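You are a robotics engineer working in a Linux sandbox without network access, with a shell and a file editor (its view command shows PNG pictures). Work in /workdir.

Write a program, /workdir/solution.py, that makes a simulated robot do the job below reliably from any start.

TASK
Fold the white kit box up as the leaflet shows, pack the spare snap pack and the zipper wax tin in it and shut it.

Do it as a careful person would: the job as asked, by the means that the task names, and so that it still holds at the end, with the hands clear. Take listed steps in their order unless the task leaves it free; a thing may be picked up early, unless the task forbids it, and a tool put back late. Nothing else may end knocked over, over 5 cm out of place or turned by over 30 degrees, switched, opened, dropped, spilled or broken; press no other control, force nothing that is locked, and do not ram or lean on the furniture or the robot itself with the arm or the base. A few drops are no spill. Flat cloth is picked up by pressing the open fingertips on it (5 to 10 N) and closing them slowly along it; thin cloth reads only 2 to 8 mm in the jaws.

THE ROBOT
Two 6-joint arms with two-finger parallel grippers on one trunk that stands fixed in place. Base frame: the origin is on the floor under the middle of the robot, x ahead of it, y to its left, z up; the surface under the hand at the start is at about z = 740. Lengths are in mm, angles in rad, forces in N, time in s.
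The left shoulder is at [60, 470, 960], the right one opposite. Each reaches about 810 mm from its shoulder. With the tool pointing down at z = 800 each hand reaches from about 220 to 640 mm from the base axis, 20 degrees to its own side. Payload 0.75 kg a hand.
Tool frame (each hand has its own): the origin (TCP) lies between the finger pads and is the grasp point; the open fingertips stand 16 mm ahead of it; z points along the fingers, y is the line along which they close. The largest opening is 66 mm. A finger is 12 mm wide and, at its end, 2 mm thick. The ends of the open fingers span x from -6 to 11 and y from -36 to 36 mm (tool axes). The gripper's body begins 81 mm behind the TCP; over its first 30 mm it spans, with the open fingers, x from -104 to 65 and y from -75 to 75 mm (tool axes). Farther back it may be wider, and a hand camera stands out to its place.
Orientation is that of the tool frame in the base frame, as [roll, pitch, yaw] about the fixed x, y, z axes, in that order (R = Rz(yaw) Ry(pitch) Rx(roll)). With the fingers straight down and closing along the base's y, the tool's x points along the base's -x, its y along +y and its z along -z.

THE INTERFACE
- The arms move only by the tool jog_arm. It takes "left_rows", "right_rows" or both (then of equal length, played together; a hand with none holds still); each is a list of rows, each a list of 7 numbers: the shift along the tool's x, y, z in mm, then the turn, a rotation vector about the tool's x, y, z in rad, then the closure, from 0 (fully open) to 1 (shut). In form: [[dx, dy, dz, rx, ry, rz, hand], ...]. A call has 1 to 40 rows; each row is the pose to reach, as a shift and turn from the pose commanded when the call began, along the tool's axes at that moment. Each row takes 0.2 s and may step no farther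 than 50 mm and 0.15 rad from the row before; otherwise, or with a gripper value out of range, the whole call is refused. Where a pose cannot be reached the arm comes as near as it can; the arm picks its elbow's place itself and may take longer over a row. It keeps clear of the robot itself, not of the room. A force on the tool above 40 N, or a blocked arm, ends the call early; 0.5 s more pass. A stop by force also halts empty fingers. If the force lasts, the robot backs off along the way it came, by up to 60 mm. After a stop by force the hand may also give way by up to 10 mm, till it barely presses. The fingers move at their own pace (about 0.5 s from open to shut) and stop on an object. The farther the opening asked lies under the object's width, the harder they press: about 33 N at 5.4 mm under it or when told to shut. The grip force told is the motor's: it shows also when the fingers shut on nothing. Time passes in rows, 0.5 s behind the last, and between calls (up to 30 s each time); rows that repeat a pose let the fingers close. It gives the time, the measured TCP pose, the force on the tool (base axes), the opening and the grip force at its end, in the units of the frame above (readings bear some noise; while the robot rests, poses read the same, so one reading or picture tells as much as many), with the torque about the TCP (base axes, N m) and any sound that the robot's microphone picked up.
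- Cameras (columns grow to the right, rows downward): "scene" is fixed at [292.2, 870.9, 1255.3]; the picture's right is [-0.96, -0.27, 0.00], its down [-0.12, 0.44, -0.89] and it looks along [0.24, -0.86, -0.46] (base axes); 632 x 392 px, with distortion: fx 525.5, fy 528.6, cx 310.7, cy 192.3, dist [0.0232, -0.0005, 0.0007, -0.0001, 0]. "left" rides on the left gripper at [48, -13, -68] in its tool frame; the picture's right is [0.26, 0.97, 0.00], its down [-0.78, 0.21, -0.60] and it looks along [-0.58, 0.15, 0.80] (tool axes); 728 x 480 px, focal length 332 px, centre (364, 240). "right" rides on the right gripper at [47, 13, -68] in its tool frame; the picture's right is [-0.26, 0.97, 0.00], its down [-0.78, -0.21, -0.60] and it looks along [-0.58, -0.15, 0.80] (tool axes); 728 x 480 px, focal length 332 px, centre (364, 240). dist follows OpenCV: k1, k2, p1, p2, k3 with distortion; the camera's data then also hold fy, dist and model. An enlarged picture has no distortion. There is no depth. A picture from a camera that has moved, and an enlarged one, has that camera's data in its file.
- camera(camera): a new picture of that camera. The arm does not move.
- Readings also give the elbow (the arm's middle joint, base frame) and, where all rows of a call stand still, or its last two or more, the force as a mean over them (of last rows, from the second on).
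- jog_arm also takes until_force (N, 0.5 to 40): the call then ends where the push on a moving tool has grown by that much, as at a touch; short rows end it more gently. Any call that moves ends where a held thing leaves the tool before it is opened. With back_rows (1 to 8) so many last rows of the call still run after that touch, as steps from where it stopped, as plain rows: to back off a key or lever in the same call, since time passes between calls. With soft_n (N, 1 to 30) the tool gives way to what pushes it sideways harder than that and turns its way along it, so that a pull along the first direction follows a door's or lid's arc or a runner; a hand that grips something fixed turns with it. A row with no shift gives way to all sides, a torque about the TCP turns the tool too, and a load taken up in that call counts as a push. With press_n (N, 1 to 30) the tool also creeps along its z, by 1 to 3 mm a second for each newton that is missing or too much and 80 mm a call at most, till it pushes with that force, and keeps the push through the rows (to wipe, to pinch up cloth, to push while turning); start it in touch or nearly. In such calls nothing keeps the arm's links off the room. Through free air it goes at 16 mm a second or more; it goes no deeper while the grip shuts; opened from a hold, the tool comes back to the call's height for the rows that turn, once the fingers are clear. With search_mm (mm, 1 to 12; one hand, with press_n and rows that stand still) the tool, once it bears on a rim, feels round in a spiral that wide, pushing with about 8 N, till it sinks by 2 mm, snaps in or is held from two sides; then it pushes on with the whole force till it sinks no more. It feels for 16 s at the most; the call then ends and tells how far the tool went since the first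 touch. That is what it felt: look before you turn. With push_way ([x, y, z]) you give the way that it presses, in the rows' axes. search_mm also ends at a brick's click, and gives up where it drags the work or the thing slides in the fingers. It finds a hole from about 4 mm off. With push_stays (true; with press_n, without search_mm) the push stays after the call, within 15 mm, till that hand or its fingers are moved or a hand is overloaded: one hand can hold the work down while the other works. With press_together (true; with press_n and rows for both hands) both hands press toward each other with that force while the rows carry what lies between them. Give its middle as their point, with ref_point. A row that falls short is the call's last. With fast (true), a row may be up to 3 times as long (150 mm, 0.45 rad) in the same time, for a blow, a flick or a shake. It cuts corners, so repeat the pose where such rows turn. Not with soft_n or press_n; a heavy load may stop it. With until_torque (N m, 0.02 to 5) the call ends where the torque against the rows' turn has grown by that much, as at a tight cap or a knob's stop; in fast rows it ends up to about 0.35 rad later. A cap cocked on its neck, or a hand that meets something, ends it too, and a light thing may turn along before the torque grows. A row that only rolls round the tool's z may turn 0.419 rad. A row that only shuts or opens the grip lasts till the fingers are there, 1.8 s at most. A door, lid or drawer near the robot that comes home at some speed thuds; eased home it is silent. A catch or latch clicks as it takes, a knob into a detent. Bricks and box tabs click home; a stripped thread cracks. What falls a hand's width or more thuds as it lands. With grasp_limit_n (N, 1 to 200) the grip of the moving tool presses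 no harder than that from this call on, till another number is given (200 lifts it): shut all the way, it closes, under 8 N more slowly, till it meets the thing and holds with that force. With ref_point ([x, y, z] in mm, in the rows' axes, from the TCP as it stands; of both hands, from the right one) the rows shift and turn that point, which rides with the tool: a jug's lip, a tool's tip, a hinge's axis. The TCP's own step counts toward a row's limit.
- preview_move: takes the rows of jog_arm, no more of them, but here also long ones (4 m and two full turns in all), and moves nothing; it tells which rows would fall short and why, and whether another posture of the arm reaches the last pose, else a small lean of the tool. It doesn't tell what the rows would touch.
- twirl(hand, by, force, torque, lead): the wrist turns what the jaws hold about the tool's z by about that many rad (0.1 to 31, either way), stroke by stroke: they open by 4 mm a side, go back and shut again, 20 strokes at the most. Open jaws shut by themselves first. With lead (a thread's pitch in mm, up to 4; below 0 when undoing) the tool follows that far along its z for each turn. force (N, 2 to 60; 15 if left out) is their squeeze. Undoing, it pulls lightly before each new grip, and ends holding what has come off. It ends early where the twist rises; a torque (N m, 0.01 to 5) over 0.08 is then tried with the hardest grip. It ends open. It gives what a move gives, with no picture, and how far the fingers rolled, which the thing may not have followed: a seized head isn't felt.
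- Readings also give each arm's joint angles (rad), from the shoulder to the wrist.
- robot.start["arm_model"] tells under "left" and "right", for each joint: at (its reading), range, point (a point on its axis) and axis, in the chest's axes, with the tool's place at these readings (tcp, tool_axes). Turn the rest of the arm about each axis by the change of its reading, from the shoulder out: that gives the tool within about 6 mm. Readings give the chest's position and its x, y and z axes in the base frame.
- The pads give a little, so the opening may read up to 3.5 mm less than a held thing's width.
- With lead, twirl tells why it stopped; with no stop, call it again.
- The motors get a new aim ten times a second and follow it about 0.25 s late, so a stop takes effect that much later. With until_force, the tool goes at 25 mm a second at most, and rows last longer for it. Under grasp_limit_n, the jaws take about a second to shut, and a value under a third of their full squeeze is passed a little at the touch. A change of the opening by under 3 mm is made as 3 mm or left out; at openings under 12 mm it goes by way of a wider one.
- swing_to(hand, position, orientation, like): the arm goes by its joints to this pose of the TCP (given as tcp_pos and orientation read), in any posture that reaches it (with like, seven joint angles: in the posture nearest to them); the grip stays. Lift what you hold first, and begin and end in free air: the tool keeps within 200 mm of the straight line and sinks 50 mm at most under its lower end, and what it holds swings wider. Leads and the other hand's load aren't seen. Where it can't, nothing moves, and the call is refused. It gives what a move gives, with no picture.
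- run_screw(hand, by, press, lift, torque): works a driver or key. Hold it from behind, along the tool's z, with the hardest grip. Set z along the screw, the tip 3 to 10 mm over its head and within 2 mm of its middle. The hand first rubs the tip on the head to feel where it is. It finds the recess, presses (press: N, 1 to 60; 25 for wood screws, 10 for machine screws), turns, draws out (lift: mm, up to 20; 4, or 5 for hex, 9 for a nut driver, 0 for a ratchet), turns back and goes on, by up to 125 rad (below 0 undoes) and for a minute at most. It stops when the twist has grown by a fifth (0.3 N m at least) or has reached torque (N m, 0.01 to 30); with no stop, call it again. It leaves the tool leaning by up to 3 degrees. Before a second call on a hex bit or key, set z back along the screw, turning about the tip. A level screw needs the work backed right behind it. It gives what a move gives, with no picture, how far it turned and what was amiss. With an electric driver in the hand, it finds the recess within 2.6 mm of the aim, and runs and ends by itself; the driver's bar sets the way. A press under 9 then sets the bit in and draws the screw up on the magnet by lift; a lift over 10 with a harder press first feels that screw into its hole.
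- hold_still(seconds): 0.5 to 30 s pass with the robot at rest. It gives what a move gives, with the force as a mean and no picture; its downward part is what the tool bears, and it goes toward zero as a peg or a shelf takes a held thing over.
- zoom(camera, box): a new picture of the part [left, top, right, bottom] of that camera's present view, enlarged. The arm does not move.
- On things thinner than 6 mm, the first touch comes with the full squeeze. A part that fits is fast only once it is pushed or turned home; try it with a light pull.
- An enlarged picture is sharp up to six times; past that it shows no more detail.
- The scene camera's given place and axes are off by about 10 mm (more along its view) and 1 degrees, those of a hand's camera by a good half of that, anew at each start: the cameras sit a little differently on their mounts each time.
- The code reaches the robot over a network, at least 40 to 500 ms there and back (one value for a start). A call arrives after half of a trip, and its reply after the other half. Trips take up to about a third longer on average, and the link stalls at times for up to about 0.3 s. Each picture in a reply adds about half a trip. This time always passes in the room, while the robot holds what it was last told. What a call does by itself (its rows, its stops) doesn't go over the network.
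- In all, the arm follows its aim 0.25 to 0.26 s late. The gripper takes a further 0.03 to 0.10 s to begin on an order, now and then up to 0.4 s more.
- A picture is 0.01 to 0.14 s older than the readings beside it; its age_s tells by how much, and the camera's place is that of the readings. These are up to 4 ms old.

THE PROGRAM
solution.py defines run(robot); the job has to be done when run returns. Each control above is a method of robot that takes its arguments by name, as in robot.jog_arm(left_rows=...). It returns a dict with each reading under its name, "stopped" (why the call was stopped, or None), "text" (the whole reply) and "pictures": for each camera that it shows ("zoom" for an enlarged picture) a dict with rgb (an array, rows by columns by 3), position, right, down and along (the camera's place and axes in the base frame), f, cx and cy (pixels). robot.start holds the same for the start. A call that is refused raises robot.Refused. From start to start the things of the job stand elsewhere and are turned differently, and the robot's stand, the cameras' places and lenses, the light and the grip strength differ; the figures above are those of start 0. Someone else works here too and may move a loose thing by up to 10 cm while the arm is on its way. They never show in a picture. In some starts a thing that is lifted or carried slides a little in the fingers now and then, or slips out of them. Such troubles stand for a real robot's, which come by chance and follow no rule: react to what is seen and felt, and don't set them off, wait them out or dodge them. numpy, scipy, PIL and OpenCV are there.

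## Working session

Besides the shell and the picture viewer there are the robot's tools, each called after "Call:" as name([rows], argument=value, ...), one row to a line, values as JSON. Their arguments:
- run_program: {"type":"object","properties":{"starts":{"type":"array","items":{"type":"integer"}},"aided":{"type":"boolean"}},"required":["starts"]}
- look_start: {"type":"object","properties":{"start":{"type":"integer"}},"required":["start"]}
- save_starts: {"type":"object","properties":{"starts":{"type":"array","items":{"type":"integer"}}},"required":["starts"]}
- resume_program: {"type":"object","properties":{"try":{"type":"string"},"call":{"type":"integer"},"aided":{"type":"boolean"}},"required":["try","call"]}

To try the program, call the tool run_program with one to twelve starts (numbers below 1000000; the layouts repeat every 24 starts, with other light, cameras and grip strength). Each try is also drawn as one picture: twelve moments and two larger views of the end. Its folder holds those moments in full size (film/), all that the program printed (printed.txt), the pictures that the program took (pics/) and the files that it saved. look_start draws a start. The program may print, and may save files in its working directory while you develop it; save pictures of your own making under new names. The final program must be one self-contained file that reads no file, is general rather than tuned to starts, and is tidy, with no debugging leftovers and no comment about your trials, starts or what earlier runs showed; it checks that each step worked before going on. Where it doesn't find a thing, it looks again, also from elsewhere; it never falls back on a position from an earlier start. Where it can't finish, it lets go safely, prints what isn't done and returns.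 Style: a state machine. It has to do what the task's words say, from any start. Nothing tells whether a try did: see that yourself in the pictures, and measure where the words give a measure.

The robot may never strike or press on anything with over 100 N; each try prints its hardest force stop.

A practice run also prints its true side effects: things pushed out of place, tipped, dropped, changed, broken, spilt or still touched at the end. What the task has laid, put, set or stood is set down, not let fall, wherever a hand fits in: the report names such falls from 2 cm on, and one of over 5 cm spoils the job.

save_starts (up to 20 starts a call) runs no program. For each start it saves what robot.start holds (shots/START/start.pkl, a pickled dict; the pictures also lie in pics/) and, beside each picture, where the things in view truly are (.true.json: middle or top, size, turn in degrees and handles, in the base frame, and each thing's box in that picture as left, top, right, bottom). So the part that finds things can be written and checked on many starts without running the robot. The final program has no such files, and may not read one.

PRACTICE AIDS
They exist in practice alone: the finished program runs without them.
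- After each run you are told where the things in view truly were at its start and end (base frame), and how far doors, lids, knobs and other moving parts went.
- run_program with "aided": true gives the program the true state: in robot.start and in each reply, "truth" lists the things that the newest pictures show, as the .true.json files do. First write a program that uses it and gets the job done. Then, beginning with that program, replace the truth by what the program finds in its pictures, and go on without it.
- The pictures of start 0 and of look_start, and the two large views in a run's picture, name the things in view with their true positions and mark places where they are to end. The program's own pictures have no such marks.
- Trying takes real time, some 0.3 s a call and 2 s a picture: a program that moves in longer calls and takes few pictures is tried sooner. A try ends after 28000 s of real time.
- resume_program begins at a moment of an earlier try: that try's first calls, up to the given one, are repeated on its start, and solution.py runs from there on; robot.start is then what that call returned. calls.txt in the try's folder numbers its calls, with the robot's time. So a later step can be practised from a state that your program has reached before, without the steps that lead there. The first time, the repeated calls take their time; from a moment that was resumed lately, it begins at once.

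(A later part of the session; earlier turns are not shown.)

```bash
cd /workdir && cat src/craft.py
```

```text
from rig import *
# ---8<---
# ---------------------------------------------------------------- folding

WALL = 55.0
LID_END = 244.9
SET = 0.6
FRONT_EARS = [("ear", s, -1) for s in (1, -1)]
ROLLED = {"front": 90, "top": 85, "inner": 95, ("side", 1): 90, ("side", -1): 90} | dict.fromkeys(FRONT_EARS, 90)
SWINGS = (0, 10, -10, 20, -20, 30, -30)
# Where the upper and the lower fingertip go to roll the front wall: how far in from its foot, and how high.
ROLL = [(-96, 40, -97.2, 38.4), (-75, 68, -76.2, 66.4), (-53, 88, -81, 48), (-25, 101, -59, 52), (-1, 104, -36, 54), (19, 100, -18, 51),
        (35, 88, -13, 46), (45, 73, -11, 40), (48, 57, -9, 27), (46, 42, -6, 15), (39, 28, -4.5, 13), (29, 18, -4.5, 13), (17, 13, -4, 13)]
# The same for a wall that has been rolled before and has sprung back into a hook.
ROLL_AGAIN = [(-52, 76, -92, 21), (-14, 84, -54, 29), (13, 90, -25, 36), (34, 88, -8, 42), (42, 72, -4, 38), (44, 57, -4, 27),
              (42, 42, -4, 16)] + ROLL[-3:]


# For a finger that turns a panel up: the panel's length, where along its crease it may be taken, and where it is pushed.
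REACH = {"side": (WALL, (-80, 50), (43, -10)), "front": (116, (-74, 74), (43, 0)), "wing": (47.3, (184, 214), (35, 196)),
         "flap": (45.8, (-61, 61), (34, -30)), "back": (178.2, (-76, 76), (165, 0))}
# Where the box may lie for a step: how deep on the table, how turned against the edge, and how far to the left.
STATIONS = {"side": ((52, 46, 58, 40), (-90, -95, -85), (50, 20, 80)),
            "front": ((56, 50, 64, 44), (-8, -12, -4), (20, 0, 50, -20, 80)),
            "roll": ((60, 75, 50), (-8, -12, -4), (20, 0, 50, -20, 80)),
            "wing": ((180, 186, 174), (90, 95, 85), (0, 30, -30, 60)),
            "flap": ((122, 116, 104, 92), (20, 16, 12), (-50, -20, -80, 10)),
            "back": ((116, 122, 104, 92, 80), (20, 16, 12, 8), (-50, -20, -80, 10)),
            "lid": ((120, 100, 150), (10, 20, 0, -15), (0, -40, 40, 80))}


def holding_spots(name):
    """Where a finger may hold the card down while the panel is turned up, the best places first."""
    if name == "flap":
        return [(u, v) for v in (168, 156) for u in (35, 50, 20)]
    if kind(name) == "wing":
        return [(-name[1] * u, v) for u in (10, 30, 50) for v in (160, 148)]
    away = {"front": (0, 1), "back": (0, -0.01)}.get(name) or (-name[1], 0)
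    spots = itertools.product((-45, -22, 0, 22, 45), (-35, -12, 12, 35))
    return sorted(spots, key=lambda spot: abs(np.dot(spot, away) - 25) + 0.2 * math.hypot(*spot))


def ramp(x, *pairs):
    return float(np.interp(x, *zip(*pairs)))


class Crease:
    """A level crease. Points are given from a place on it: so far out from it, and so high above it."""

    def __init__(self, box, name, along=0.0):
        parent, point, axis, _ = PANELS[name]
        T = box.frames()[parent]
        self.axis = T[:3, :2] @ axis
        self.out = np.cross(Z, self.axis)
        self.along = T[:3, :2] @ np.abs(axis)
        self.centre = apply(T, lift(point)) + along * self.along

    def at(self, out, height, along=0.0):
        return self.centre + out * self.out + height * Z + along * self.along

    def around(self, radius, angle, behind=2.5, along=0.0):
        """A point behind the panel when that stands at the angle."""
        cosine, sine = math.cos(angle * RAD), math.sin(angle * RAD)
        return self.at(radius * cosine + behind * sine, radius * sine - behind * cosine, along)

    def facing(self, pitch, swing, flip):
        """The tool's axes with the fingers' faces along the crease, pointing down across it and by swing along it."""
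        return pointing(heading_of(-self.out), pitch, flip) @ rot(Y * swing * RAD)

    def hand(self):
        """The hand on whose side the panel lies."""
        return "left" if self.out[1] > 0 else "right"


class Folder(Rig):
    """Folds the creases of the box, one hand holding it down while the other works."""

    # -- placing the box for a step

    def station(self, depth, turn, across=0.0):
        """The box with its middle so deep on the table, turned against the edge, and so far to the left."""
        middle = self.table_point(depth, across)[:2]
        return self.kept_on_table(Box.at(*middle, heading_of(self.room.inward) + turn, self.box.angles))

    def stations(self, depths, turns, acrosses):
        """All such places, those that are made of the first of each list first."""
        ranked = sorted(itertools.product(*map(enumerate, (depths, turns, acrosses))), key=lambda picks: sum(k for k, _ in picks))
        return (self.station(*(value for _, value in picks)) for picks in ranked)

    def imagine(self, box, plan):
        """What plan gives with the box lying so, or None if it finds no way."""
        trial = copy.copy(self)
        trial.box = box
        try:
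            return plan(trial)
        except Stuck:
            return None

    def arrange(self, plan, *places):
        """Gives what plan makes of the box, after moving the box to one of the places if that is needed."""
        for _ in range(8):
            if found := self.imagine(self.box, plan):
                return found
            goal = next((box for box in self.stations(*places) if self.imagine(box, plan)), None)
            if goal is None:
                raise Stuck("there is no place on the table where the hands have room for it")
            if max(self.box.angles["side", s] for s in (-1, 1)) > 60:
                self.carry(goal)
            else:
                self.slide(goal)
            self.look()
        raise Stuck("the box does not get to where the hands need it")

    def drags(self, path):
        """Ways to pinch a standing wall and take the box along the path, each with how good it is."""
        walls = [((s * 86.5, v), (1, 0), [("side", s)])
                 for v in (0, 25, -25) for s in (1, -1) if self.box.angles["side", s] > 60]
        if self.box.angles["inner"] > 80:
            walls = [((u, -63.3), (0, 1), carried_by("front") + FRONT_EARS) for u in (0, 35, -35)] + walls
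        for (k, (spot, normal, names)), hand, tilt, flip in itertools.product(
                enumerate(walls), HANDS, (0, 15, -15, 30, -30), (90, -90)):
            grasp = holding(rot(lift(normal) * tilt * RAD) @ pointing(heading_of(normal), 90, flip), [2.5, 0, TIP], lift(spot, 27))
            way = [Step(box.T @ grasp, 0.0) for box in path]
            way = [Step(way[0].T, 44.0)] + way + [Step(way[-1].T, 30.0)]
            spare = min(self[hand].spare(step.T) for step in way)
            turns = np.abs(np.diff([joints(hand, step.T) for step in way], axis=0)).max()
            if turns < 0.5 and self.allowed(hand, way + [self.above(hand, way[0]), self.above(hand, way[-1])]):
                if clearance(hand, way[0], standing(self.box, names)) > 4:
                    yield min(spare, 0.3) - abs(tilt) / 150 - k / 100, hand, way

    def carry(self, goal):
        """Drags the box by a wall toward the goal, as far as one hand can take it."""
        path = self.slide_path(goal)
        while not (options := list(self.drags(path))):
            if len(path) <= 2:
                raise Stuck("no hand can take the box there")
            path = path[:max(2, len(path) * 3 // 4)]
        _, hand, way = max(options, key=lambda option: option[0])
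        self.approach(**{hand: way[0]})
        self.pinch(hand)
        self.place(90, **{hand: [step.shifted(3 * Z) for step in way[1:-1]] + [way[-2].shifted(Z)]})
        self.box = Box(self[hand].now @ inv(way[0].T) @ self.box.T, self.box.angles).level()
        self.grip(hand, way[-1].gap)
        self.park(hand)

    # -- one hand holds, the other works

    def choose(self, hand, ways, walls, room=4):
        """The first of the ways, each given in parts, that the hand can go without touching the walls."""
        for parts in ways:
            way = sum(parts, [])
            if self.allowed(hand, way + [self.above(hand, way[0]), self.above(hand, way[-1])]):
                if all(clearance(hand, step, walls) > room for step in way):
                    return parts
        raise Stuck(f"the {hand} hand finds no room")

    def helper(self, worker, spots, way, bends, height=2 * HALF_CARD):
        """How the other hand can hold the box down, out of the way of the worker and of the panels as they move."""
        walls = np.vstack([standing(self.box.bent(angles)) for angles in [{}] + bends])
        taken = Sweep(worker, [self.above(worker, way[0])] + way + [self.above(worker, way[-1])], walls[walls[:, 2] > TABLE + height + 1])
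        return {OTHER[worker]: self.holder(OTHER[worker], [self.box.point(u, v, height) for u, v in spots], taken)}

    def work(self, speed, hand, way):
        """Goes a way in touch with the card. A panel that slips from between the fingers is no reason to stop."""
        for _ in range(4):
            if self.move(speed, **{hand: way}):
                return
            if "left the tool" not in self.reply["stopped"]:
                break
            way = way[np.argmin([np.linalg.norm(tip_of(step.T) - self[hand].tip) for step in way]):]
        raise Stuck("a finger was stopped")

    def pinch(self, hand):
        self.grip(hand, 0)
        if self[hand].gap < 0.9:
            raise Stuck("the fingers shut on nothing")

    def let_go(self, hand):
        """Lifts the working hand and then the holding one, and takes both out of view."""
        self.rise(hand)
        self.release(OTHER[hand])
        self.park(hand)
        self.park(OTHER[hand])

    def scoops(self, crease, length, span):
        """Places along a panel's edge where it overhangs the table, with points that lead a finger under it there."""
        slope = self.room.inward @ crease.along[:2]
        for overhang in (22, 18, 15, 30):
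            along = -(self.room.depth(crease.at(length - 6, 0)) + overhang) / math.copysign(max(abs(slope), 0.1), slope)
            if span[0] < along < span[1] and abs(slope) > 0.5:
                yield along, [crease.at(length + out, height, along) for out, height in ((38, 16), (12, -6), (1, -6), (-7, -3))]

    # -- turning a panel up with one finger

    def shovels(self, name, top):
        """Ways for a finger to get behind a panel, to turn it up to an angle, and to let it spring back."""
        crease, now = Crease(self.box, name), self.box.angles[name]
        length, span, (radius, middle) = REACH[kind(name)]
        starts = list(self.scoops(crease, length, span)) if now < 25 else [(middle, [])]
        angles = np.linspace(8 if now < 25 else now - 20, top, round(top / 7))
        for swing, pitch, (along, entry), flip in itertools.product(SWINGS, (46, 54), starts, (90, -90)):
            arc = [crease.around(ramp(angle, (30, length - 12), (60, radius)), angle,
                                 ramp(angle, (10, 4), (40, 2.5)), ramp(angle, (25, along), (70, middle))) for angle in angles]
            back = [point for point, angle in zip(arc, angles) if angle > min(SET * (top - 10) - 18, 70)][::-1]
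            parts = entry or [arc[0] + 25 * crease.out], arc, back + [back[-1] + 25 * crease.out + 10 * Z]
            yield [[blade(crease.facing(pitch, swing, flip), point, crease.out) for point in part] for part in parts]

    def plan_lift(self, name, top):
        hand = Crease(self.box, name).hand()
        parts = self.choose(hand, self.shovels(name, top), standing(self.box, carried_by(name) + FRONT_EARS * (name == "front")))
        bends = [{name: angle} for angle in np.linspace(0, top, 8)]
        swept = np.vstack([standing(self.box.bent(angles)) for angles in bends])
        if ((swept[:, 0] < STAND[0] - 12) & (swept[:, 2] > TABLE + 30) & (swept[:, 2] < STAND[1])).any():
            raise Stuck("the card would meet the robot's stand")
        return hand, parts, self.helper(hand, holding_spots(name), sum(parts, []), bends)

    def turn_up(self, name, top, seconds, rest):
        """Bends a panel to an angle and keeps it there for a while, so that the crease sets at about rest."""
        hand, (entry, arc, back), holder = self.arrange(lambda rig: rig.plan_lift(name, top), *STATIONS[kind(name)])
        self.press(**holder)
        self.unsure = carried_by(name) if kind(name) == "side" else [name]
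        self.approach(**{hand: entry[0]})
        self.work(30, hand, entry[1:] + arc[:1])
        self.work(60, hand, arc[1:])
        self.wait(seconds)
        self.probe(hand, arc[-1])
        self.move(80, True, **{hand: back})
        # A side that is bent so far forces its ears back against the front and the back wall.
        self.box = self.box.bent(dict.fromkeys(self.unsure, -18) | {name: rest})
        self.let_go(hand)

    # -- the ears

    def twists(self, name, inward, places, bends):
        """Ways to hold a panel by its faces at a place on its edge, and turn it with the hand."""
        for place, tilt, flip in itertools.product(places, (0, 10, -10, 18, -18), (1, -1)):
            grasp = holding(rot(Z * tilt * RAD) @ axes(lift(inward), y=flip * Z), [2.5, 0, TIP], lift(place) + 16 * lift(inward))
            way = [Step(self.box.bent(angles).frames()[name] @ grasp, 0.0) for angles in bends]
            yield [[Step(way[0].T, 42.0)] + way[1:]]

    def plan_ear(self, s, w):
        side, ear = ("side", s), ("ear", s, w)
        hand = Crease(self.box, side).hand()
        bends = [{ear: angle, side: ramp(angle, (0, self.box.angles[side]), (40, 85))}
                 for angle in np.linspace(max(self.box.angles[ear], -12), 168, 23)]
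        ways = self.twists(ear, (-s, 0), [(s * 139.7, w * v) for v in (101, 94, 87)], bends)
        way, = self.choose(hand, ways, standing(self.box, [side, ear]))
        return hand, way, self.helper(hand, [(-s * u, v) for u, v in ((60, 150), (100, 195), (60, 220))], way, [])

    def fold_ear(self, s, w):
        turns = [-90 + s * turn for turn in (8, 14, 2)]
        hand, way, holder = self.arrange(lambda rig: rig.plan_ear(s, w), (55, 45), turns, (40, 10, 70))
        self.press(**holder)
        self.unsure = [("ear", s, w), ("side", s)]
        self.approach(**{hand: way[0]})
        self.pinch(hand)
        self.work(90, hand, way[1:])
        self.wait(5)
        self.work(90, hand, way[:12:-1])
        self.grip(hand, 24)
        self.box = self.box.bent({("ear", s, w): 92, ("side", s): 86})
        self.let_go(hand)

    # -- the front wall and its roll

    def curl(self):
        return self.box.angles["top"] + self.box.angles["inner"]

    def rolls(self):
        """Ways for one finger to roll the front wall's upper part in, while the other backs the wall."""
        crease, places = Crease(self.box, "front"), ROLL_AGAIN if self.curl() > 45 else ROLL
        for swing, flip in itertools.product(SWINGS, (90, -90)):
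            yield [[blade(crease.facing(math.atan2(a - c, b - d) / RAD, swing, flip), crease.at(-a, b), -crease.out,
                          max(0, math.hypot(a - c, b - d) - 2)) for a, b, c, d in places]]

    def plan_roll(self):
        hand = Crease(self.box, "front").hand()
        way, = self.choose(hand, self.rolls(), standing(self.box, carried_by("front") + FRONT_EARS))
        bends = [{"front": 90, "top": angle} for angle in (0, 30, 60, 90, 120)]
        return hand, way, self.helper(hand, [(u, v) for v in (35, 45) for u in (10, -10, 30, -30)], way, bends)

    def roll_front(self):
        """Rolls the wall in and pinches it; rocking the hand then lifts the tabs over the floor and works them into it."""
        hand, way, holder = self.arrange(lambda rig: rig.plan_roll(), *STATIONS["roll"])
        crease = Crease(self.box, "front")
        self.press(**holder)
        self.unsure = ["front", "top", "inner"]
        self.approach(**{hand: way[0]})
        self.work(45, hand, way[1:])
        self.pinch(hand)
        held, flat, self.clicks = self[hand].now, 0, 0
        for _ in range(7):
            self.work(30, hand, [Step(turn_about(tip_of(held) + 9 * crease.out, crease.axis * turn * RAD) @ held, 0.0, -push * Z)
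                                 for turn, push in ((-9, 0), (3, 4 * flat))])
            self.probe(hand)
            flat += 4 < self[hand].gap < 10
            if self.clicks >= 2 or flat == 3:
                break
        self.grip(hand, 30)
        self.box = self.box.bent(ROLLED)
        self.let_go(hand)

    def presser(self, spots, height):
        """A hand and a pose for it to press on one of the spots of the box from above."""
        for spot, pitch, hand, turn in itertools.product(spots, (90, 80, 70), HANDS, (90, -90, 0, 180)):
            point = self.box.point(*spot, height)
            lean = rot(np.cross(unit(point - SHOULDER[hand]), Z) * (90 - pitch) * RAD)
            step = fingertip(lean @ pointing(self.box.yaw + turn, 90, 0), point)
            if self.allowed(hand, [step, step.shifted(50 * Z)]) and clearance(hand, step.shifted(8 * Z), standing(self.box)) > 4:
                return {hand: step}
        raise Stuck("no hand can press there")

    def lock_tabs(self, across):
        """Presses on the rolled wall, so that its tabs click into the floor."""
        goal = self.presser([(across, -62.5)], WALL + 3)
        self.press(14, **goal)
        self.wait(0.5)
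        self.release(*goal)
        self.park(*goal)
```

```bash
cd /workdir && cat src/pack.py src/job.py
```

```text
from craft import *
# ---8<---
# ---------------------------------------------------------------- packing and shutting

SQUEEZE = 14.0
FLAP = 45.8
TUCK_SLOPE = 150


class Packer(Folder):
    """Puts the things into the box and shuts it."""

    def __init__(self, robot):
        super().__init__(robot)
        self.held = self.on_lid = None

    # -- packing

    def lies_inside(self, item):
        """Whether the thing lies on the box's floor, clear of where the wings and the flap come down."""
        corners = apply(inv(self.box.T) @ item.T, item.corners)
        return np.abs(corners[:, 0]).max() < 75 and np.abs(corners[:, 1] - 5).max() < 56

    def places_for(self, item):
        """Where across the box the thing may be put, beside what lies there already."""
        taken = [apply(inv(self.box.T) @ other.T, other.corners)[:, 0] for other in self.items
                 if other is not item and other.packed]
        half = item.corners[:, 0].max()
        for side in (1, -1):
            inner = max((side * corners).max() for corners in taken) if taken else -np.inf
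            if inner + 2 * half + 5 < 72:
                yield side * (np.clip((inner + 72) / 2, abs(item.across), 70 - half) if taken else abs(item.across))

    def without(self, item):
        """The same scene, in which the thing is no obstacle."""
        trial = copy.copy(self)
        trial.items = [other for other in self.items if other is not item]
        return trial

    def plan_transfer(self, item):
        """A hand, and its poses for taking the thing and for setting it down."""
        trial = self.without(item)
        walls, options = standing(self.box), []

        def fits(hand, step, room):
            return trial.allowed(hand, [step, step.shifted(80 * Z)]) and clearance(hand, step, walls) > room
        for hand, (grasp, turns) in itertools.product(HANDS, item.grasps()):
            pick = next((step for gap in (OPEN, item.width + 10) if fits(hand, step := Step(item.T @ grasp, gap), 3)), None)
            for turn, across in itertools.product(turns, self.places_for(item)) if pick else ():
                put = Step(self.box.T @ pose(rot(Z * turn * RAD), [across, 3, 2 * HALF_CARD]) @ grasp, item.width + 9)
                if fits(hand, put, 1):
                    spare = min(0.3, *(self[hand].spare(step.T) for step in (pick, put)))
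                    wrist = abs(joints(hand, pick.T)[5] - joints(hand, put.T)[5])
                    options.append((spare - 2 * (1 + grasp[2, 2]) - 0.03 * wrist, hand, pick, put))
        if not options:
            raise Stuck(f"no hand can take the {item.name} to the box")
        return max(options, key=lambda option: option[0])[1:]

    def aim_at(self, hand, item):
        """Looks at the thing from the hand above it; tells whether it lies where it was thought to."""
        view = self.picture(hand)
        share, T = item.fit(view, item.T, 10)
        if share < 0.5:
            self.spot_items([view, self.picture("scene")])
            return False
        moved, item.T = offset(T, item.T), T
        return np.linalg.norm(moved[:2]) < 8 and abs(moved[5]) < 0.15

    def transfer(self, item):
        """Takes the thing and sets it down in the box, carrying it as low as the walls allow."""
        for _ in range(4):
            hand, pick, put = self.plan_transfer(item)
            self.approach(**{hand: pick.shifted(70 * Z)})
            before = item.T
            if self.aim_at(hand, item):
                break
            if not item.seen:
                raise Stuck(f"the {item.name} is no longer there")
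        else:
            raise Stuck(f"the {item.name} does not stay in one place")
        pick = Step(item.T @ inv(before) @ pick.T, pick.gap)
        self.place(60, **{hand: [pick.shifted(30 * Z), pick]})
        self.grip(hand, 0, grasp_limit_n=SQUEEZE)
        self.held, item.put = (hand, item, pick), False
        self.probe(hand, pick)
        self.carry_item([Step(pick.shifted(70 * Z).T, 0.0)], 80)
        self.set_down(put, self.confirm)
        item.put = True
        self.park(hand)

    def holds_item(self):
        hand, item, _ = self.held
        return item.width - 7 < self[hand].gap < item.width + 4

    def carry_item(self, way, speed):
        hand, item, _ = self.held
        if not (self.holds_item() and self.place(speed, 2.5, **{hand: way}) and self.holds_item()):
            raise Stuck(f"the {item.name} is not in the fingers")

    def set_down(self, put, check=None):
        """Takes the held thing over the walls to a place, lowers it until it is borne there, and lets it go."""
        hand, item, pick = self.held
        self.carry_item(self.route(hand, self[hand].step, Step(put.shifted(68 * Z).T, 0.0), 1, TABLE + 72), 150)
        if check:
            check()
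        self.carry_item([Step(put.shifted(8 * Z).T, 0.0)], 60)
        self.move(20, **{hand: [Step(put.T, 0.0, -1.5 * Z)]})
        self.probe(hand, put)
        self.grip(hand, put.gap, grasp_limit_n=200)
        self.held, item.T = None, put.T @ inv(pick.T) @ item.T
        self.move(60, True, **{hand: [self[hand].step.shifted(70 * Z)]})

    def plan_fetch(self, item):
        """A way for a fingertip to draw a far thing over the table to where a hand can take it."""
        trial = self.without(item)
        others = np.vstack([card_points(self.box), trial.obstacles])
        top = apply(item.T, THICKNESS * Z) - 8 * lift(self.room.inward)
        trial.room = copy.copy(self.room)
        trial.room.back = max(self.room.back + 10, self.room.depth(top) + 28)
        hand = min(HANDS, key=lambda hand: np.linalg.norm(top - SHOULDER[hand]))
        heading, there = heading_of(top - SHOULDER[hand]), copy.copy(item)
        shifts = [rot(Z * (heading + turn) * RAD) @ X * -far for far in range(50, 200, 35) for turn in range(-75, 76, 15)]
        room = min(48, np.linalg.norm((others - top)[:, :2], axis=1).min() - 3)
        for shift in sorted(shifts, key=lambda shift: max(500, np.linalg.norm((top + shift - SHOULDER[hand])[:2])) + 0.2 * np.linalg.norm(shift)):
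            there.T = pose(p=0.8 * shift) @ item.T
            gaps = np.linalg.norm((others[:, None] - [top + shift * t for t in (0.25, 0.5, 0.75, 1)])[..., :2], axis=-1)
            if gaps.min() > room and self.room.depth(top + shift) > 60:
                if self.without(item).imagine(self.box, lambda rig: rig.plan_transfer(there)):
                    for pitch, swing, roll in itertools.product((75, 65, 58, 52), (0, -15, 15), (0, 90, -90, 150, -150)):
                        way = [fingertip(pointing(heading + swing, pitch, roll), top + shift * t) for t in np.linspace(0, 1, 5)]
                        if trial.allowed(hand, way + [Step(way[0].shifted(60 * Z).T, OPEN)]):
                            if all(clearance(hand, step, standing(self.box)) > 8 for step in way):
                                return hand, way
        raise Stuck(f"the {item.name} is out of reach")

    def fetch(self, item):
        hand, way = self.arrange(lambda rig: rig.plan_fetch(item), *STATIONS["lid"])
        self.approach(**{hand: Step(way[0].shifted(60 * Z).T, OPEN)})
        if self.aim_at(hand, item):
            hand, way = self.plan_fetch(item)
            self.place(60, **{hand: [way[0].shifted(10 * Z)]})
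            self.move(30, **{hand: [way[0], Step(way[0].T, 0.0, -6 * Z)]})
            self.move(50, **{hand: [Step(step.T, 0.0, -6 * Z) for step in way[1:]]})
            self.release(hand)
        self.park(hand)

    # -- shutting

    def slope(self):
        return self.box.angles["back"] + self.box.angles["lid"]

    def closed_to(self, slope, flap=None):
        """The box with its lid turned so far over from flat, the back wall having gone first."""
        back = min(90, slope - ramp(slope, (40, 0), (100, 10)))
        return self.box.bent({"back": back, "lid": slope - back, "flap": flap or self.box.angles["flap"]})

    def closer(self, slope, swing, flip):
        """The shut fingers on the outside of the lid. They begin at its end and slide toward its crease."""
        point = apply(self.closed_to(slope).frames()["lid"], [0, LID_END - ramp(slope, (60, 12), (125, 63)), -HALF_CARD])
        R = Crease(self.box, "back").facing(ramp(slope, (90, 32), (150, 50)), swing, flip)
        return Step(holding(R, [2.5, 0, TIP], point), 0.0)

    def tucks(self, top):
        """Ways for the free hand: a fence before the front wall, then the upright back of a finger pushes the flap's edge in."""
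        crease, back = Crease(self.box, "front"), self.box.T[:3, 1]
        box = self.box if abs(self.slope() - TUCK_SLOPE) < 8 else self.closed_to(TUCK_SLOPE)
        first = np.clip(box.angles["flap"], 50, 70) - 12
        edges = [apply(box.bent({"flap": flap}).frames()["flap"], [0, LID_END + FLAP, -HALF_CARD])
                 for flap in np.linspace(first, top + TUCK_SLOPE - box.angles["back"] - box.angles["lid"], 8)]
        points = [edge - min(below, edge[2] - TABLE - 64) * Z for edge, below in zip(edges, np.linspace(7, 12, 8))]
        for swing, flip, pitch in itertools.product(SWINGS, (90, -90), (45, 55)):
            low, steep = (crease.facing(p, swing, flip) for p in (pitch, 72))
            corner = [2.5, math.copysign(2, steep[:, 1] @ back), TIP]
            fence = Step(holding(low, corner, self.box.point(0, -69, 45)), 0.0)
            arc = [Step(holding(steep, corner, point), 0.0) for point in points]
            yield [fence.shifted(-30 * back), fence], [arc[0].shifted(-25 * back)], arc

    def plan_tuck(self, hand, turned, top):
        """The free hand's way, clear of the hand on the lid."""
        swept = np.vstack([standing(self.closed_to(slope), ["front", "top", "inner"]) for slope in range(110, TUCK_SLOPE + 1, 8)])
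        taken = Sweep(hand, [self.closer(slope, *turned) for slope in (TUCK_SLOPE, 166)])
        ways = ((fence, start, arc) for fence, start, arc in self.tucks(top)
                if taken.leaves(arc[-1]) > 6 and clearance(OTHER[hand], fence[-1], swept) > 5)
        return self.choose(OTHER[hand], ways, standing(self.box, carried_by("back")), 0)

    def plan_shut(self):
        """The hand for the lid and how it is turned, and the other hand's way to its place as a fence."""
        hand = Crease(self.box, "back").hand()
        for turned in itertools.product(SWINGS, (90, -90)):
            way = [self.closer(slope, *turned) for slope in np.linspace(25, 180, 12)]
            if self.allowed(hand, way + [self.above(hand, way[0]), self.above(hand, way[-1])]):
                if tuck := self.imagine(self.box, lambda rig: rig.plan_tuck(hand, turned, 112)):
                    return hand, turned, tuck[0]
        raise Stuck("the hands have no room to shut the box")

    def insist(self, hand, goal, way, forces):
        """Pushes harder while the fingertip stays behind its goal; gives how far behind it is in the end."""
        for force in forces:
            if (tip_of(goal.T) - self[hand].tip) @ way > 2.5:
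                self.probe(hand, goal)
                self.work(20, hand, [Step(goal.T, 0.0, force * way)])
        self.probe(hand, goal)
        return (tip_of(goal.T) - self[hand].tip) @ way

    def turn_lid(self, slope, speed, forces):
        """Takes the finger on the lid to a slope, bearing down with one force after the other; tells whether the lid came along."""
        hand, turned = self.on_lid
        slopes = np.linspace(self.slope(), slope, 2 + round(abs(slope - self.slope()) / 10))[1:]
        way = [Step(self.closer(s, *turned).T, 0.0, -forces[0] * Z) for s in slopes]
        self.work(speed, hand, way)
        self.box, self.unsure = self.closed_to(slope), ["back", "lid"]
        return self.insist(hand, way[-1], -Z, forces[1:]) < 5

    def reach_for_lid(self):
        """Sets one hand behind the lid and the other as a fence before the front wall; gives the fence's way back."""
        hand, turned, fence = self.arrange(lambda rig: rig.plan_shut(), *STATIONS["lid"])
        first = self.closer(self.slope() - 15, *turned)
        self.on_lid = hand, turned
        self.approach(**{hand: first.shifted(30 * self.box.T[:3, 1]), OTHER[hand]: fence[0]})
        self.place(50, **{hand: [first], OTHER[hand]: fence[1:]})
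        return {OTHER[hand]: fence[:1]}

    def lower_lid(self):
        """Pushes the back wall upright and the lid over until its flap hangs just above the front wall."""
        away = self.reach_for_lid()
        self.turn_lid(TUCK_SLOPE, 40, (0, 1.5, 3, 5, 7))
        self.move(60, True, **away)

    def tuck_flap(self, top):
        """Bends the flap in with the free hand and lowers the lid with it; tells whether the lid went down freely."""
        hand, back = OTHER[self.on_lid[0]], self.box.T[:3, 1]
        fence, start, arc = self.plan_tuck(*self.on_lid, top)
        self.place(60, **{hand: start})
        self.work(25, hand, arc)
        self.insist(hand, arc[-1], back, (0.7, 1.4, 2.1))
        free = self.turn_lid(166, 20, (3, 5, 7, 9))
        self.move(50, True, **{hand: [arc[-1].shifted(10 * Z - 45 * back), Step(fence[0].shifted(-30 * back).T, OPEN)]})
        return free

    def flap_inside(self):
        """Whether the box's front looks evenly pale. A flap that sticks out shows its brown edge and shades the wall."""
        view = self.picture(OTHER[self.on_lid[0]])
        across, height = np.meshgrid(np.arange(-40, 41, 4), np.arange(20, 72, 0.5))
        pixels = view.project(apply(self.box.T, np.stack([across, np.full(across.shape, -68), height], -1)))
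        pallor = np.percentile(map_coordinates(view.pallor, pixels.T[::-1], order=1), 60, axis=0)
        return pallor.min() > 0.25 * np.percentile(pallor, 90)

    def press_lid(self):
        hand, turned = self.on_lid
        self.turn_lid(180, 20, (0, 2, 4, 6))
        self.move(20, **{hand: [Step(self.closer(180, *turned).T, 0.0, self[hand].push - 3 * Z)]})
        self.probe(hand)
        self.wait(6)
        self.box = self.box.bent(SHUT)
        self.release(hand)
        self.park(OTHER[hand])
        self.park(hand)
from pack import *
from collections import Counter
# ---8<---
# ---------------------------------------------------------------- the job

# For each kind of panel: how far it is turned, for how many seconds, how far at most, where it should come to rest, and where at least.
BENDS = {"side": (157, 6, 168, 87.5, 83), "front": (92, 3, 92, 45, 28), "wing": (168, 5, 176, 97, 92),
         "flap": (120, 2, 135, 60, 48), "back": (97, 4, 100, 40, 28)}
ATTEMPTS = 5


class Job(Packer):
    """The state machine. Each state does one thing, looks at the result, and names the state to go on with."""

    def __init__(self, robot):
        super().__init__(robot)
        self.tops = {name: bend[0] for name, bend in BENDS.items()}
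        self.attempts = Counter()
        self.interrupted = None

    def attempt(self, what):
        self.attempts[what] += 1
        if self.attempts[what] > ATTEMPTS:
            raise GiveUp(f"{what} did not work")

    def bend(self, *names):
        """Folds the first of the panels that does not stand high enough yet; tells whether there was one."""
        _, seconds, most, rest, least = BENDS[kind(names[0])]
        for name in names:
            if self.box.angles[name] < least:
                self.attempt(f"folding {name}")
                self.turn_up(name, self.tops[kind(name)], seconds, rest)
                self.look()
                if self.box.angles[name] > 0.7 * rest:
                    self.tops[kind(name)] = min(most, self.tops[kind(name)] + (rest - self.box.angles[name]) / SET)
                return True
        return False

    def survey(self):
        self.attempt("finding the box")
        self.calibrate()
        self.look()
        return "sides"

    def sides(self):
        return "sides" if self.bend(("side", -1), ("side", 1)) else "ears"

    def ears(self):
        for s, w in itertools.product((-1, 1), (1, -1)):
            if self.box.angles["ear", s, w] < 65:
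                self.attempt(f"folding {'ear', s, w}")
                self.fold_ear(s, w)
                self.look()
                return "ears"
        return "front"

    def front(self):
        return "front" if self.bend("front") else "roll"

    def roll(self):
        self.attempt("rolling the front wall")
        self.roll_front()
        return "lock" if self.stays_rolled() else "roll"

    def stays_rolled(self):
        self.box = self.box.bent(ROLLED)
        self.unsure = ["front"] if self.clicks >= 2 else ["front", "top", "inner"]
        self.look()
        if rolled := self.box.angles["front"] > 80 and self.curl() > 150:
            self.box = self.box.bent(ROLLED)
        return rolled

    def lock(self):
        """Presses the tabs home. If their clicks are not heard, it presses over each and looks whether the wall stays rolled."""
        self.attempt("locking the tabs")
        for across in (0, 47, -47):
            self.lock_tabs(across)
            if self.clicks >= 2:
                break
        return "wings" if self.stays_rolled() else "roll"

    def wings(self):
        return "wings" if self.bend(("wing", -1), ("wing", 1)) else "flap"

    def flap(self):
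        return "flap" if self.bend("flap") else "back"

    def back(self):
        return "back" if self.bend("back") else "pack"

    def pack(self):
        for item in self.items:
            if not item.seen:
                self.search(item)
            item.packed = item.put and self.lies_inside(item)
        if not any(item.packed for item in self.items):
            self.arrange(lambda rig: rig.plan_shut(), *STATIONS["lid"])
        if not (left := [item for item in self.items if not item.packed]):
            return "lower"
        if near := [item for item in left if self.imagine(self.box, lambda rig: rig.plan_transfer(item))]:
            self.attempt(f"packing the {near[0].name}")
            self.transfer(near[0])
        else:
            item = min(left, key=lambda item: self.room.depth(item.T[:3, 3]))
            self.attempt(f"drawing the {item.name} nearer")
            self.fetch(item)
        self.look()
        return "pack"

    def lower(self):
        self.attempt("lowering the lid")
        if self.slope() > 159:
            self.reach_for_lid()
            return "shut"
        self.lower_lid()
        return "tuck"

    def tuck(self):
        self.attempt("tucking the flap in")
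        self.follow()
        if self.tuck_flap(106 + 3 * self.attempts["tucking the flap in"]) and self.flap_inside():
            return "shut"
        self.turn_lid(TUCK_SLOPE - 2, 20, [0])
        return "tuck"

    def shut(self):
        self.press_lid()
        self.wait(3)
        self.look()
        return "done" if self.slope() > 172 else "lower"

    def recover(self):
        self.back_off()
        if self.interrupted != "survey":
            self.look()
        return "lower" if self.interrupted in ("tuck", "shut") else self.interrupted

    def back_off(self):
        """Puts back a thing that is still held, lets go of the card, and takes the hands away."""
        if self.held and self.holds_item():
            self.set_down(self.held[2])
        self.held = None
        for hand in HANDS:
            self.grip(hand, min(OPEN, self[hand].gap + 20), grasp_limit_n=200)
        self.park(*HANDS)

    def run(self, state="survey"):
        while state != "done":
            try:
                state = getattr(self, state)()
            except Stuck as trouble:
                print(f"In state {state}: {trouble}.")
                self.attempt(f"getting on in state {state}")
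                if state != "recover":
                    self.interrupted, state = state, "recover"
```

```bash
cd /workdir && cat src/rig.py
```

```text
from things import *
# ---8<---
# ---------------------------------------------------------------- moving and looking

HOLD, SLIDE = 13.0, 10.0
# How a lid that has been let go may stand: shut, ajar with its flap inside, or sprung open.
SHUT = {"back": 88, "lid": 93, "flap": 87}
LID_STATES = [SHUT, {"back": 87, "lid": 78, "flap": 95}, {"back": 49, "lid": 46, "flap": 60}, {"back": 45, "lid": 20, "flap": 60}]
# How a front wall that has been rolled may stand: sprung back, or upright.
ROLL_STATES = [{"front": front, "top": 35, "inner": inner} for front in (35, 50) for inner in (55, 75)]
ROLL_STATES.append({"front": 90, "top": 85, "inner": 95})
PARKED = {hand: Step(holding(pointing(-e * 65, 74, 0), TIP * Z, [330, e * 220, 980]), OPEN) for hand, e in zip(HANDS, (1, -1))}


class Rig(Arms):
    """The two arms and the cameras, with what is known of the table and the box."""

    def __init__(self, robot):
        super().__init__(robot)
        self.scene = View(robot.start["pictures"]["scene"], "scene")
        self.calibration = Calibration(self.scene)
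        self.box, self.room = Box.at(450, 0, 0), None
        self.unsure = []
        self.items = kit()

    @property
    def obstacles(self):
        return np.vstack([np.empty((0, 3))] + [item.points() for item in self.items if item.T is not None])

    # -- looking

    def picture(self, camera):
        picture = self.take(self.robot.camera(camera=camera))["pictures"][camera]
        view = View(picture, camera, self[camera].q if camera in HANDS else None)
        view.eye = self.calibration.eye(view)
        return view

    def close_up(self, points, margin=25):
        """An enlarged picture of the points from the scene camera."""
        self.scene.eye = self.calibration.eye(self.scene)
        pixels = self.scene.project(points)
        low, high = pixels.min(0) - margin, pixels.max(0) + margin
        frame = np.r_[low, high].clip(0, np.tile(self.scene.size, 2))
        view = View(self.take(self.robot.zoom(camera="scene", box=[int(c) for c in frame]))["pictures"]["zoom"], "scene")
        view.eye = self.calibration.eye(view)
        return view

    def viewpoints(self, hand, count):
        """Poses that show the flat blank to a hand's camera from very different postures of the arm."""
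        poses, other = [], Sweep(OTHER[hand], [self[OTHER[hand]].step])
        for far in (220, 300, 380, 460):
            for u, v, turn, pitch, roll in itertools.product(
                    (-40, 40), (-50, 50, 130), (-60, -30, 0, 30, 60), (55, 70, 85), (0, 60, -60, 110, -110)):
                target = self.box.point(u, v)
                R = pointing(heading_of(target - SHOULDER[hand]) + turn, pitch, roll)
                step = Step(holding(R, apply(MOUNT[hand], far * Z), target), OPEN)
                if (R @ MOUNT[hand][:3, 2])[2] < -0.6 and tip_of(step.T)[2] > TABLE + 95 and self[hand].spare(step.T) > 0.12:
                    if self.roomy(hand, step, 38) and other.leaves(step) > 38:
                        poses.append((joints(hand, step.T), step))
            if far >= 300 and len(poses) > 40:
                break
        chosen = [min(poses, key=lambda p: np.linalg.norm(p[0] - self[hand].q))]
        while len(chosen) < count:
            chosen.append(max(poses, key=lambda p: min(np.linalg.norm((p[0] - c[0]) * [3, 2, 2, 1, 1, 0.5]) for c in chosen)))
        return [step for _, step in min(itertools.permutations(chosen), key=lambda order: np.abs(np.diff(
            [self[hand].q, *(q for q, _ in order), self[hand].q], axis=0)).max(1).sum())]

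    def fit_blank(self, view, box, mm):
        doubt = spread(view.eye[:3, 3] - box.T[:3, 3], 10, 0.04) + np.diag([15, 15, 0.1, 0.001, 0.001, 0.05]) ** 2
        return Fit([view], box, doubt, mm=mm)

    def calibrate(self):
        """Finds the flat blank and the table, and with the blank as a target the errors of the arms and the cameras."""
        self.park(*HANDS)
        calibration, views = self.calibration, [self.picture(camera) for camera in ("scene", *HANDS)]
        guesses = [guess for view in views for guess in search_box(view, self.box, 400, 180)[:2]]
        fit, guess = max(((self.fit_blank(views[0], guess, 30), guess) for guess in guesses), key=lambda pair: pair[0].count)
        if fit.share < 0.5:
            raise Stuck("the flat box is not to be seen")
        calibration.fits = [fit]
        self.box = calibration.solve(guess)
        self.room = Room([self.picture("scene")], self.box)
        first = self.fit_blank(self.close_up(self.box.corners()), self.box, 10)
        calibration.fits = [first]
        for hand in HANDS:
            views = []
            for step in self.viewpoints(hand, 4):
                self.travel(**{hand: step})
                views.append(self.picture(hand))
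                fit = self.fit_blank(views[-1], self.box, 50)
                if fit.share > 0.7 and fit.count > 90:
                    calibration.fits.append(fit)
                    self.box = calibration.solve(self.box)
            calibration.fingers[hand] = fit_fingers(views, self[hand].gap)[:2]
            self.park(hand)
        again = self.close_up(self.box.corners())
        again.eye = first.views[0].eye @ inv(first.views[0].told) @ again.told
        if Fit([again], first.box, np.eye(6) * 1e-8, mm=2).share < max(0.45, 0.7 * first.share):
            raise Stuck("the box was moved while the cameras were being set up")
        self.box = calibration.solve(self.box)
        for hand in HANDS:
            self[hand].offset = calibration.offsets(hand)[0]
        views = [self.picture(camera) for camera in ("scene", *HANDS)] + [copy.copy(fit.views[0]) for fit in calibration.fits[1:]]
        for view in views:
            view.eye = calibration.eye(view)
        self.room = Room(views, self.box)

    def spot(self, item, views):
        """Looks for a thing to pack, first where it was last seen."""
        fits = [item.fit(view, item.T, 6) for view in views if item.T is not None]
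        if max((share for share, _ in fits), default=0) < 0.75:
            fits += [item.locate(view, place) for view in views for place in item.blobs(view, self.room)]
        share, T = max(fits, default=(0, None), key=lambda fit: fit[0])
        item.seen = share > 0.5
        if item.seen:
            item.T = T

    def lookouts(self, target):
        """Poses from which a hand's camera looks down on a point of the table."""
        for hand in sorted(HANDS, key=lambda hand: np.linalg.norm(target - SHOULDER[hand])):
            for turn, pitch in itertools.product((0, 30, -30), (100, 90, 80, 70)):
                R = pointing(heading_of(target - SHOULDER[hand]) + turn, pitch, 0)
                step = self.above(hand, Step(holding(R, apply(MOUNT[hand], [0, -50, 300]), target), OPEN))
                if self.allowed(hand, [step]):
                    yield hand, step

    def look_around(self, last):
        """Views from the hands' cameras: of where something was last seen, and then of the whole table."""
        for target in last + [self.table_point(depth, across) for depth in (120, 270) for across in (-300, 0, 300)]:
            for hand, step in itertools.islice(self.lookouts(target), 1):
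                self.travel(**{hand: step})
                view = self.picture(hand)
                self.park(hand)
                yield view

    def search(self, item):
        for view in self.look_around([] if item.T is None else [item.T[:3, 3]]):
            self.spot(item, [view])
            if item.seen:
                return
        raise Stuck(f"the {item.name} is not to be seen")

    def table_point(self, depth, across):
        """The point of the table that lies so far in from its edge and so far to the robot's left."""
        inward = self.room.inward
        left, ahead = np.array([-inward[1], inward[0]]), (self.room.edge + depth) * inward
        return lift(ahead + left * (across - ahead[1] / left[1]), TABLE)

    def views(self):
        return [self.close_up(np.vstack([self.box.corners(), self.box.point(0, 0, 110)]))] + [self.picture(hand) for hand in HANDS]

    def follow(self):
        """Finds the box near where it should be, and how far the creases are bent that have been worked on."""
        views = self.views()
        others = [self.box.bent(angles) for angles in LID_STATES * ("lid" in self.unsure) + ROLL_STATES * ("inner" in self.unsure)]
        fit = track(views, [self.box] + others, self.unsure)
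        if fit.share > 0.45:
            self.box, self.unsure = fit.box.level(), []
            return views[1:]
        return None

    def look(self):
        """Finds the box, wherever it has got to, and the things to pack."""
        scene = self.picture("scene")
        elsewhere = itertools.chain([scene], self.look_around([self.box.T[:3, 3]]))
        expected = self.box
        while not (views := self.follow()):
            self.box = expected
            if not (view := next(elsewhere, None)):
                raise Stuck("the box is not to be seen")
            self.box = find_again([view] + [self.picture(hand) for hand in HANDS], expected).box.level()
        self.spot_items([scene] + views)

    def confirm(self):
        """Makes sure that nobody has moved the box while the hands were on their way to it."""
        fit = Fit([self.close_up(self.box.corners())], self.box, ON_TABLE, mm=8)
        if fit.expected > 80 and fit.share < 0.2:
            raise Stuck("the box is no longer where it was")

    def spot_items(self, views):
        for item in self.items:
            self.spot(item, views)

    # -- moving through free air

    def roomy(self, hand, step, margin=8):
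        """Whether the hand keeps off the table, the robot's stand and what stands behind the box."""
        points = apply(step.T, hand_shape(hand, 6 * round(step.gap / 6))[0][:88])
        if points[32:, 2].min() < TABLE + margin or ((points[:, 0] < STAND[0]) & (points[:, 2] < STAND[1])).any():
            return False
        if self.room is None:
            return True
        if points[:, 2].min() < TABLE - 2:
            tips, roots = points[:32].reshape(2, 4, 4, 3).swapaxes(0, 1)[:2]
            fingers = np.linspace(tips, roots, 25)
            if self.room.depth(fingers[fingers[..., 2] < TABLE + 1]).max() > -6:
                return False
        return self.room.depth(points).max() < self.room.back - margin and clearance(hand, step, self.obstacles) > margin

    def allowed(self, hand, steps):
        return all(self[hand].spare(step.T) > 0 and self.roomy(hand, step) for step in steps)

    def above(self, hand, step, height=None):
        """The same pose, high enough to pass over the box."""
        height = height or max(self.box.corners()[:, 2].max(), TABLE + 25) + 25
        return step.shifted(Z * max(0, height - hand_points(hand, step)[:, 2].min()))

    def route(self, hand, start, goal, straight, height=None):
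        """A way over the box that turns the wrist evenly in its joints; straight keeps the fingertips on a line."""
        a, b = joints(hand, start.T), joints(hand, goal.T)
        steps = []
        for t in np.linspace(0, 1, math.ceil(np.abs(b - a).max() / 0.1) + 2)[1:-1]:
            step = Step(forward(hand, a + (b - a) * t), goal.gap)
            shift = straight * (tip_of(blend(start.T, goal.T, t)) - tip_of(step.T))
            steps.append(self.above(hand, step.shifted(shift), height))
        return steps + [goal]

    def best_route(self, hand, goal, others):
        """The way to the goal that leaves the most room to the other arm at its given steps, and that room."""
        start, taken = self[hand].step, Sweep(OTHER[hand], others)

        def room(way):
            turns = np.abs(np.diff([joints(hand, step.T) for step in [start] + way], axis=0)).max()
            return min(25, *map(taken.leaves, way)) - 50 * (turns > 0.3 or not self.allowed(hand, way[:-1]))
        best = (-np.inf, None)
        for straight in (1, 0.5, 0, None):
            way = (self.route(hand, start, goal, straight) if straight is not None else
                   self.route(hand, start, PARKED[hand], 0) + self.route(hand, PARKED[hand], goal, 0))
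            best = max(best, (room(way), way), key=lambda option: option[0])
            if best[0] >= 25:
                break
        return best

    def travel(self, **goals):
        """Takes the hands to the goals, together if they have the room, else one after the other."""
        plans = {}
        for first in goals:
            second = OTHER[first]
            room, way = self.best_route(first, goals[first], [self[second].step])
            if second not in goals:
                plans[room] = [{first: way}]
                continue
            more, last = self.best_route(second, goals[second], [self[first].step] + way)
            if min(room, more) > 15:
                plans = {room: [{first: way, second: last}]}
                break
            more, last = self.best_route(second, goals[second], [goals[first]])
            plans[min(room, more)] = [{first: way}, {second: last}]
        for ways in plans[max(plans)]:
            count = max(map(len, ways.values()))
            if not self.move(230, True, **{hand: way + way[-1:] * (count - len(way)) for hand, way in ways.items()}):
                raise Stuck("an arm was stopped on its way")

    def rise(self, *hands):
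        self.move(120, True, **{hand: [self.above(hand, self[hand].step.shifted(Z))] for hand in hands})

    def park(self, *hands):
        self.rise(*hands)
        self.travel(**{hand: PARKED[hand] for hand in hands})

    def approach(self, **goals):
        """Goes over the box to the goals and down to them."""
        self.rise(*goals)
        self.travel(**{hand: self.above(hand, goal) for hand, goal in goals.items()})
        if not any(self[hand].push.any() for hand in HANDS):
            self.confirm()
        if not self.place(100, **{hand: [goal] for hand, goal in goals.items()}):
            raise Stuck("a hand met something on its way down")

    # -- pressing on the card

    def press(self, force=HOLD, **steps):
        self.approach(**{hand: step.shifted(10 * Z) for hand, step in steps.items()})
        self.move(30, **{hand: [step, Step(step.T, step.gap, -force * Z)] for hand, step in steps.items()})

    def release(self, *hands):
        self.move(40, **{hand: [self[hand].step.shifted(0 * Z), self[hand].step.shifted(10 * Z)] for hand in hands})

    def holder(self, hand, spots, taken):
        """The best way for a hand to press on one of the spots, which are given best first."""
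        options = []
        for (k, spot), turn, pitch, roll in itertools.product(
                enumerate(spots), (0, -30, 30, -60, 60), (85, 75, 66, 58, 50, 42, 34), (0, 90, -90, 180)):
            options.append((k * 3 + (85 - pitch) / 4 + abs(turn) / 30, spot, turn, pitch, roll))
        best = (-np.inf, None)
        for _, spot, turn, pitch, roll in sorted(options, key=lambda option: option[0]):
            if self.room.depth(spot) < 15:
                continue
            step = fingertip(pointing(heading_of(spot - SHOULDER[hand]) + turn, pitch, roll), spot)
            if self.allowed(hand, [step, step.shifted(90 * Z)]):
                room = taken.leaves(step)
                if room > best[0]:
                    best = (room, step)
                if room > 12:
                    break
        if best[0] < 6:
            raise Stuck("no room for the holding hand")
        return best[1]

    # -- sliding the box over the table

    def kept_on_table(self, box):
        """The box, shifted so that it keeps off the back of the table and the things on it, and does not tip over its edge."""
        corners, inward = box.corners(), lift(self.room.inward)
        shift = min(0, self.room.back - 3 - self.room.depth(corners).max())
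        shift = max(shift, 35 - self.room.depth(box.point(0, 45)),
                    (STAND[0] - 3 - corners[corners[:, 2] > TABLE + 30, 0].min(initial=1e3)) / inward[0])
        box = Box(pose(p=inward * shift) @ box.T, box.angles)
        low = card_points(box)
        low = low[low[:, 2] < TABLE + THICKNESS + 4]
        for item in self.items:
            if item.T is not None and not item.packed:
                away = np.cross(Z, inward) * np.sign(np.cross(Z, inward) @ (box.T[:3, 3] - item.T[:3, 3]))
                ahead, aside = (low - item.T[:3, 3]) @ away, (low - item.T[:3, 3]) @ inward
                near = np.abs(aside) < 55
                shift = away * (np.sqrt(55 ** 2 - aside[near] ** 2) - ahead[near]).max(initial=0)
                box, low = Box(pose(p=shift) @ box.T, box.angles), low + shift
        return box

    def slide_path(self, goal):
        pivot = pose(p=45 * Y)
        a, b = self.box.T @ pivot, goal.T @ pivot
        count = math.ceil(max(np.linalg.norm(a[:3, 3] - b[:3, 3]) / 25, np.linalg.norm(offset(a, b)[3:]) / 0.15))
        path = [self.box]
        for t in np.linspace(0, 1, count + 1)[1:]:
            T = pose(blend(a, b, t)[:3, :3], blend(a, b, min(1, 1.6 * t))[:3, 3])
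            path.append(self.kept_on_table(Box(T @ inv(pivot), self.box.angles)))
        return path

    def sliders(self, path):
        """Ways for both hands to keep a fingertip on the card while it follows the path; None if there are none."""
        probes = [path[k] for k in sorted({round(t) for t in np.linspace(0, len(path) - 1, 4)})]
        walls = [standing(box) for box in probes]
        spots = self.box.flat_spots()

        def steps(hand, boxes, spot, pitch, roll):
            points = [box.point(*spot, 2 * HALF_CARD) for box in boxes]
            return [fingertip(pointing(heading_of(p - SHOULDER[hand]), pitch, roll), p) for p in points]

        def options(hand):
            for spot in spots:
                if min(self.room.depth(box.point(*spot)) for box in path) < 30:
                    continue
                for roll in (0, 90, -90, 180):
                    for pitch in (82, 72, 62, 52):
                        way = steps(hand, probes, spot, pitch, roll)
                        if self.allowed(hand, way) and all(clearance(hand, *pair) > 6 for pair in zip(way, walls)):
                            yield way, (spot, pitch, roll)
                            break

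        def worth(pair):
            (_, (a, pitch_a, _)), (_, (b, pitch_b, _)) = pair
            return min(math.dist(a, b), 320) + min(pitch_a, pitch_b)
        for (left, one), (right, two) in sorted(itertools.product(*map(options, HANDS)), key=worth, reverse=True):
            if math.dist(one[0], two[0]) > (170 if len(path) > 4 else 90) and all(
                    Sweep("left", [a]).leaves(b) > 18 for a, b in zip(left[::-1], right[::-1])):
                left, right = steps("left", path, *one), steps("right", path, *two)
                if all(Sweep("left", [a]).leaves(b) > 12 for a, b in zip(left, right)):
                    return {"left": left, "right": right}
        return None

    def slide(self, goal):
        """One stroke with a fingertip of each hand on the card. The card lags, so the stroke goes a little past the goal."""
        path = self.slide_path(goal)
        path.append(Box(blend(path[-2].T, path[-1].T, 1.3), goal.angles))
        while not (ways := self.sliders(path)):
            if len(path) <= 2:
                raise Stuck("the hands cannot reach the box together")
            path = path[:max(2, len(path) * 2 // 3)]
        self.press(SLIDE, **{hand: way[0] for hand, way in ways.items()})
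        self.move(60, **{hand: [Step(step.T, 0.0, -SLIDE * Z) for step in way[1:]] for hand, way in ways.items()})
        self.release(*HANDS)
        self.box = path[-1]
        self.park(*HANDS)
```

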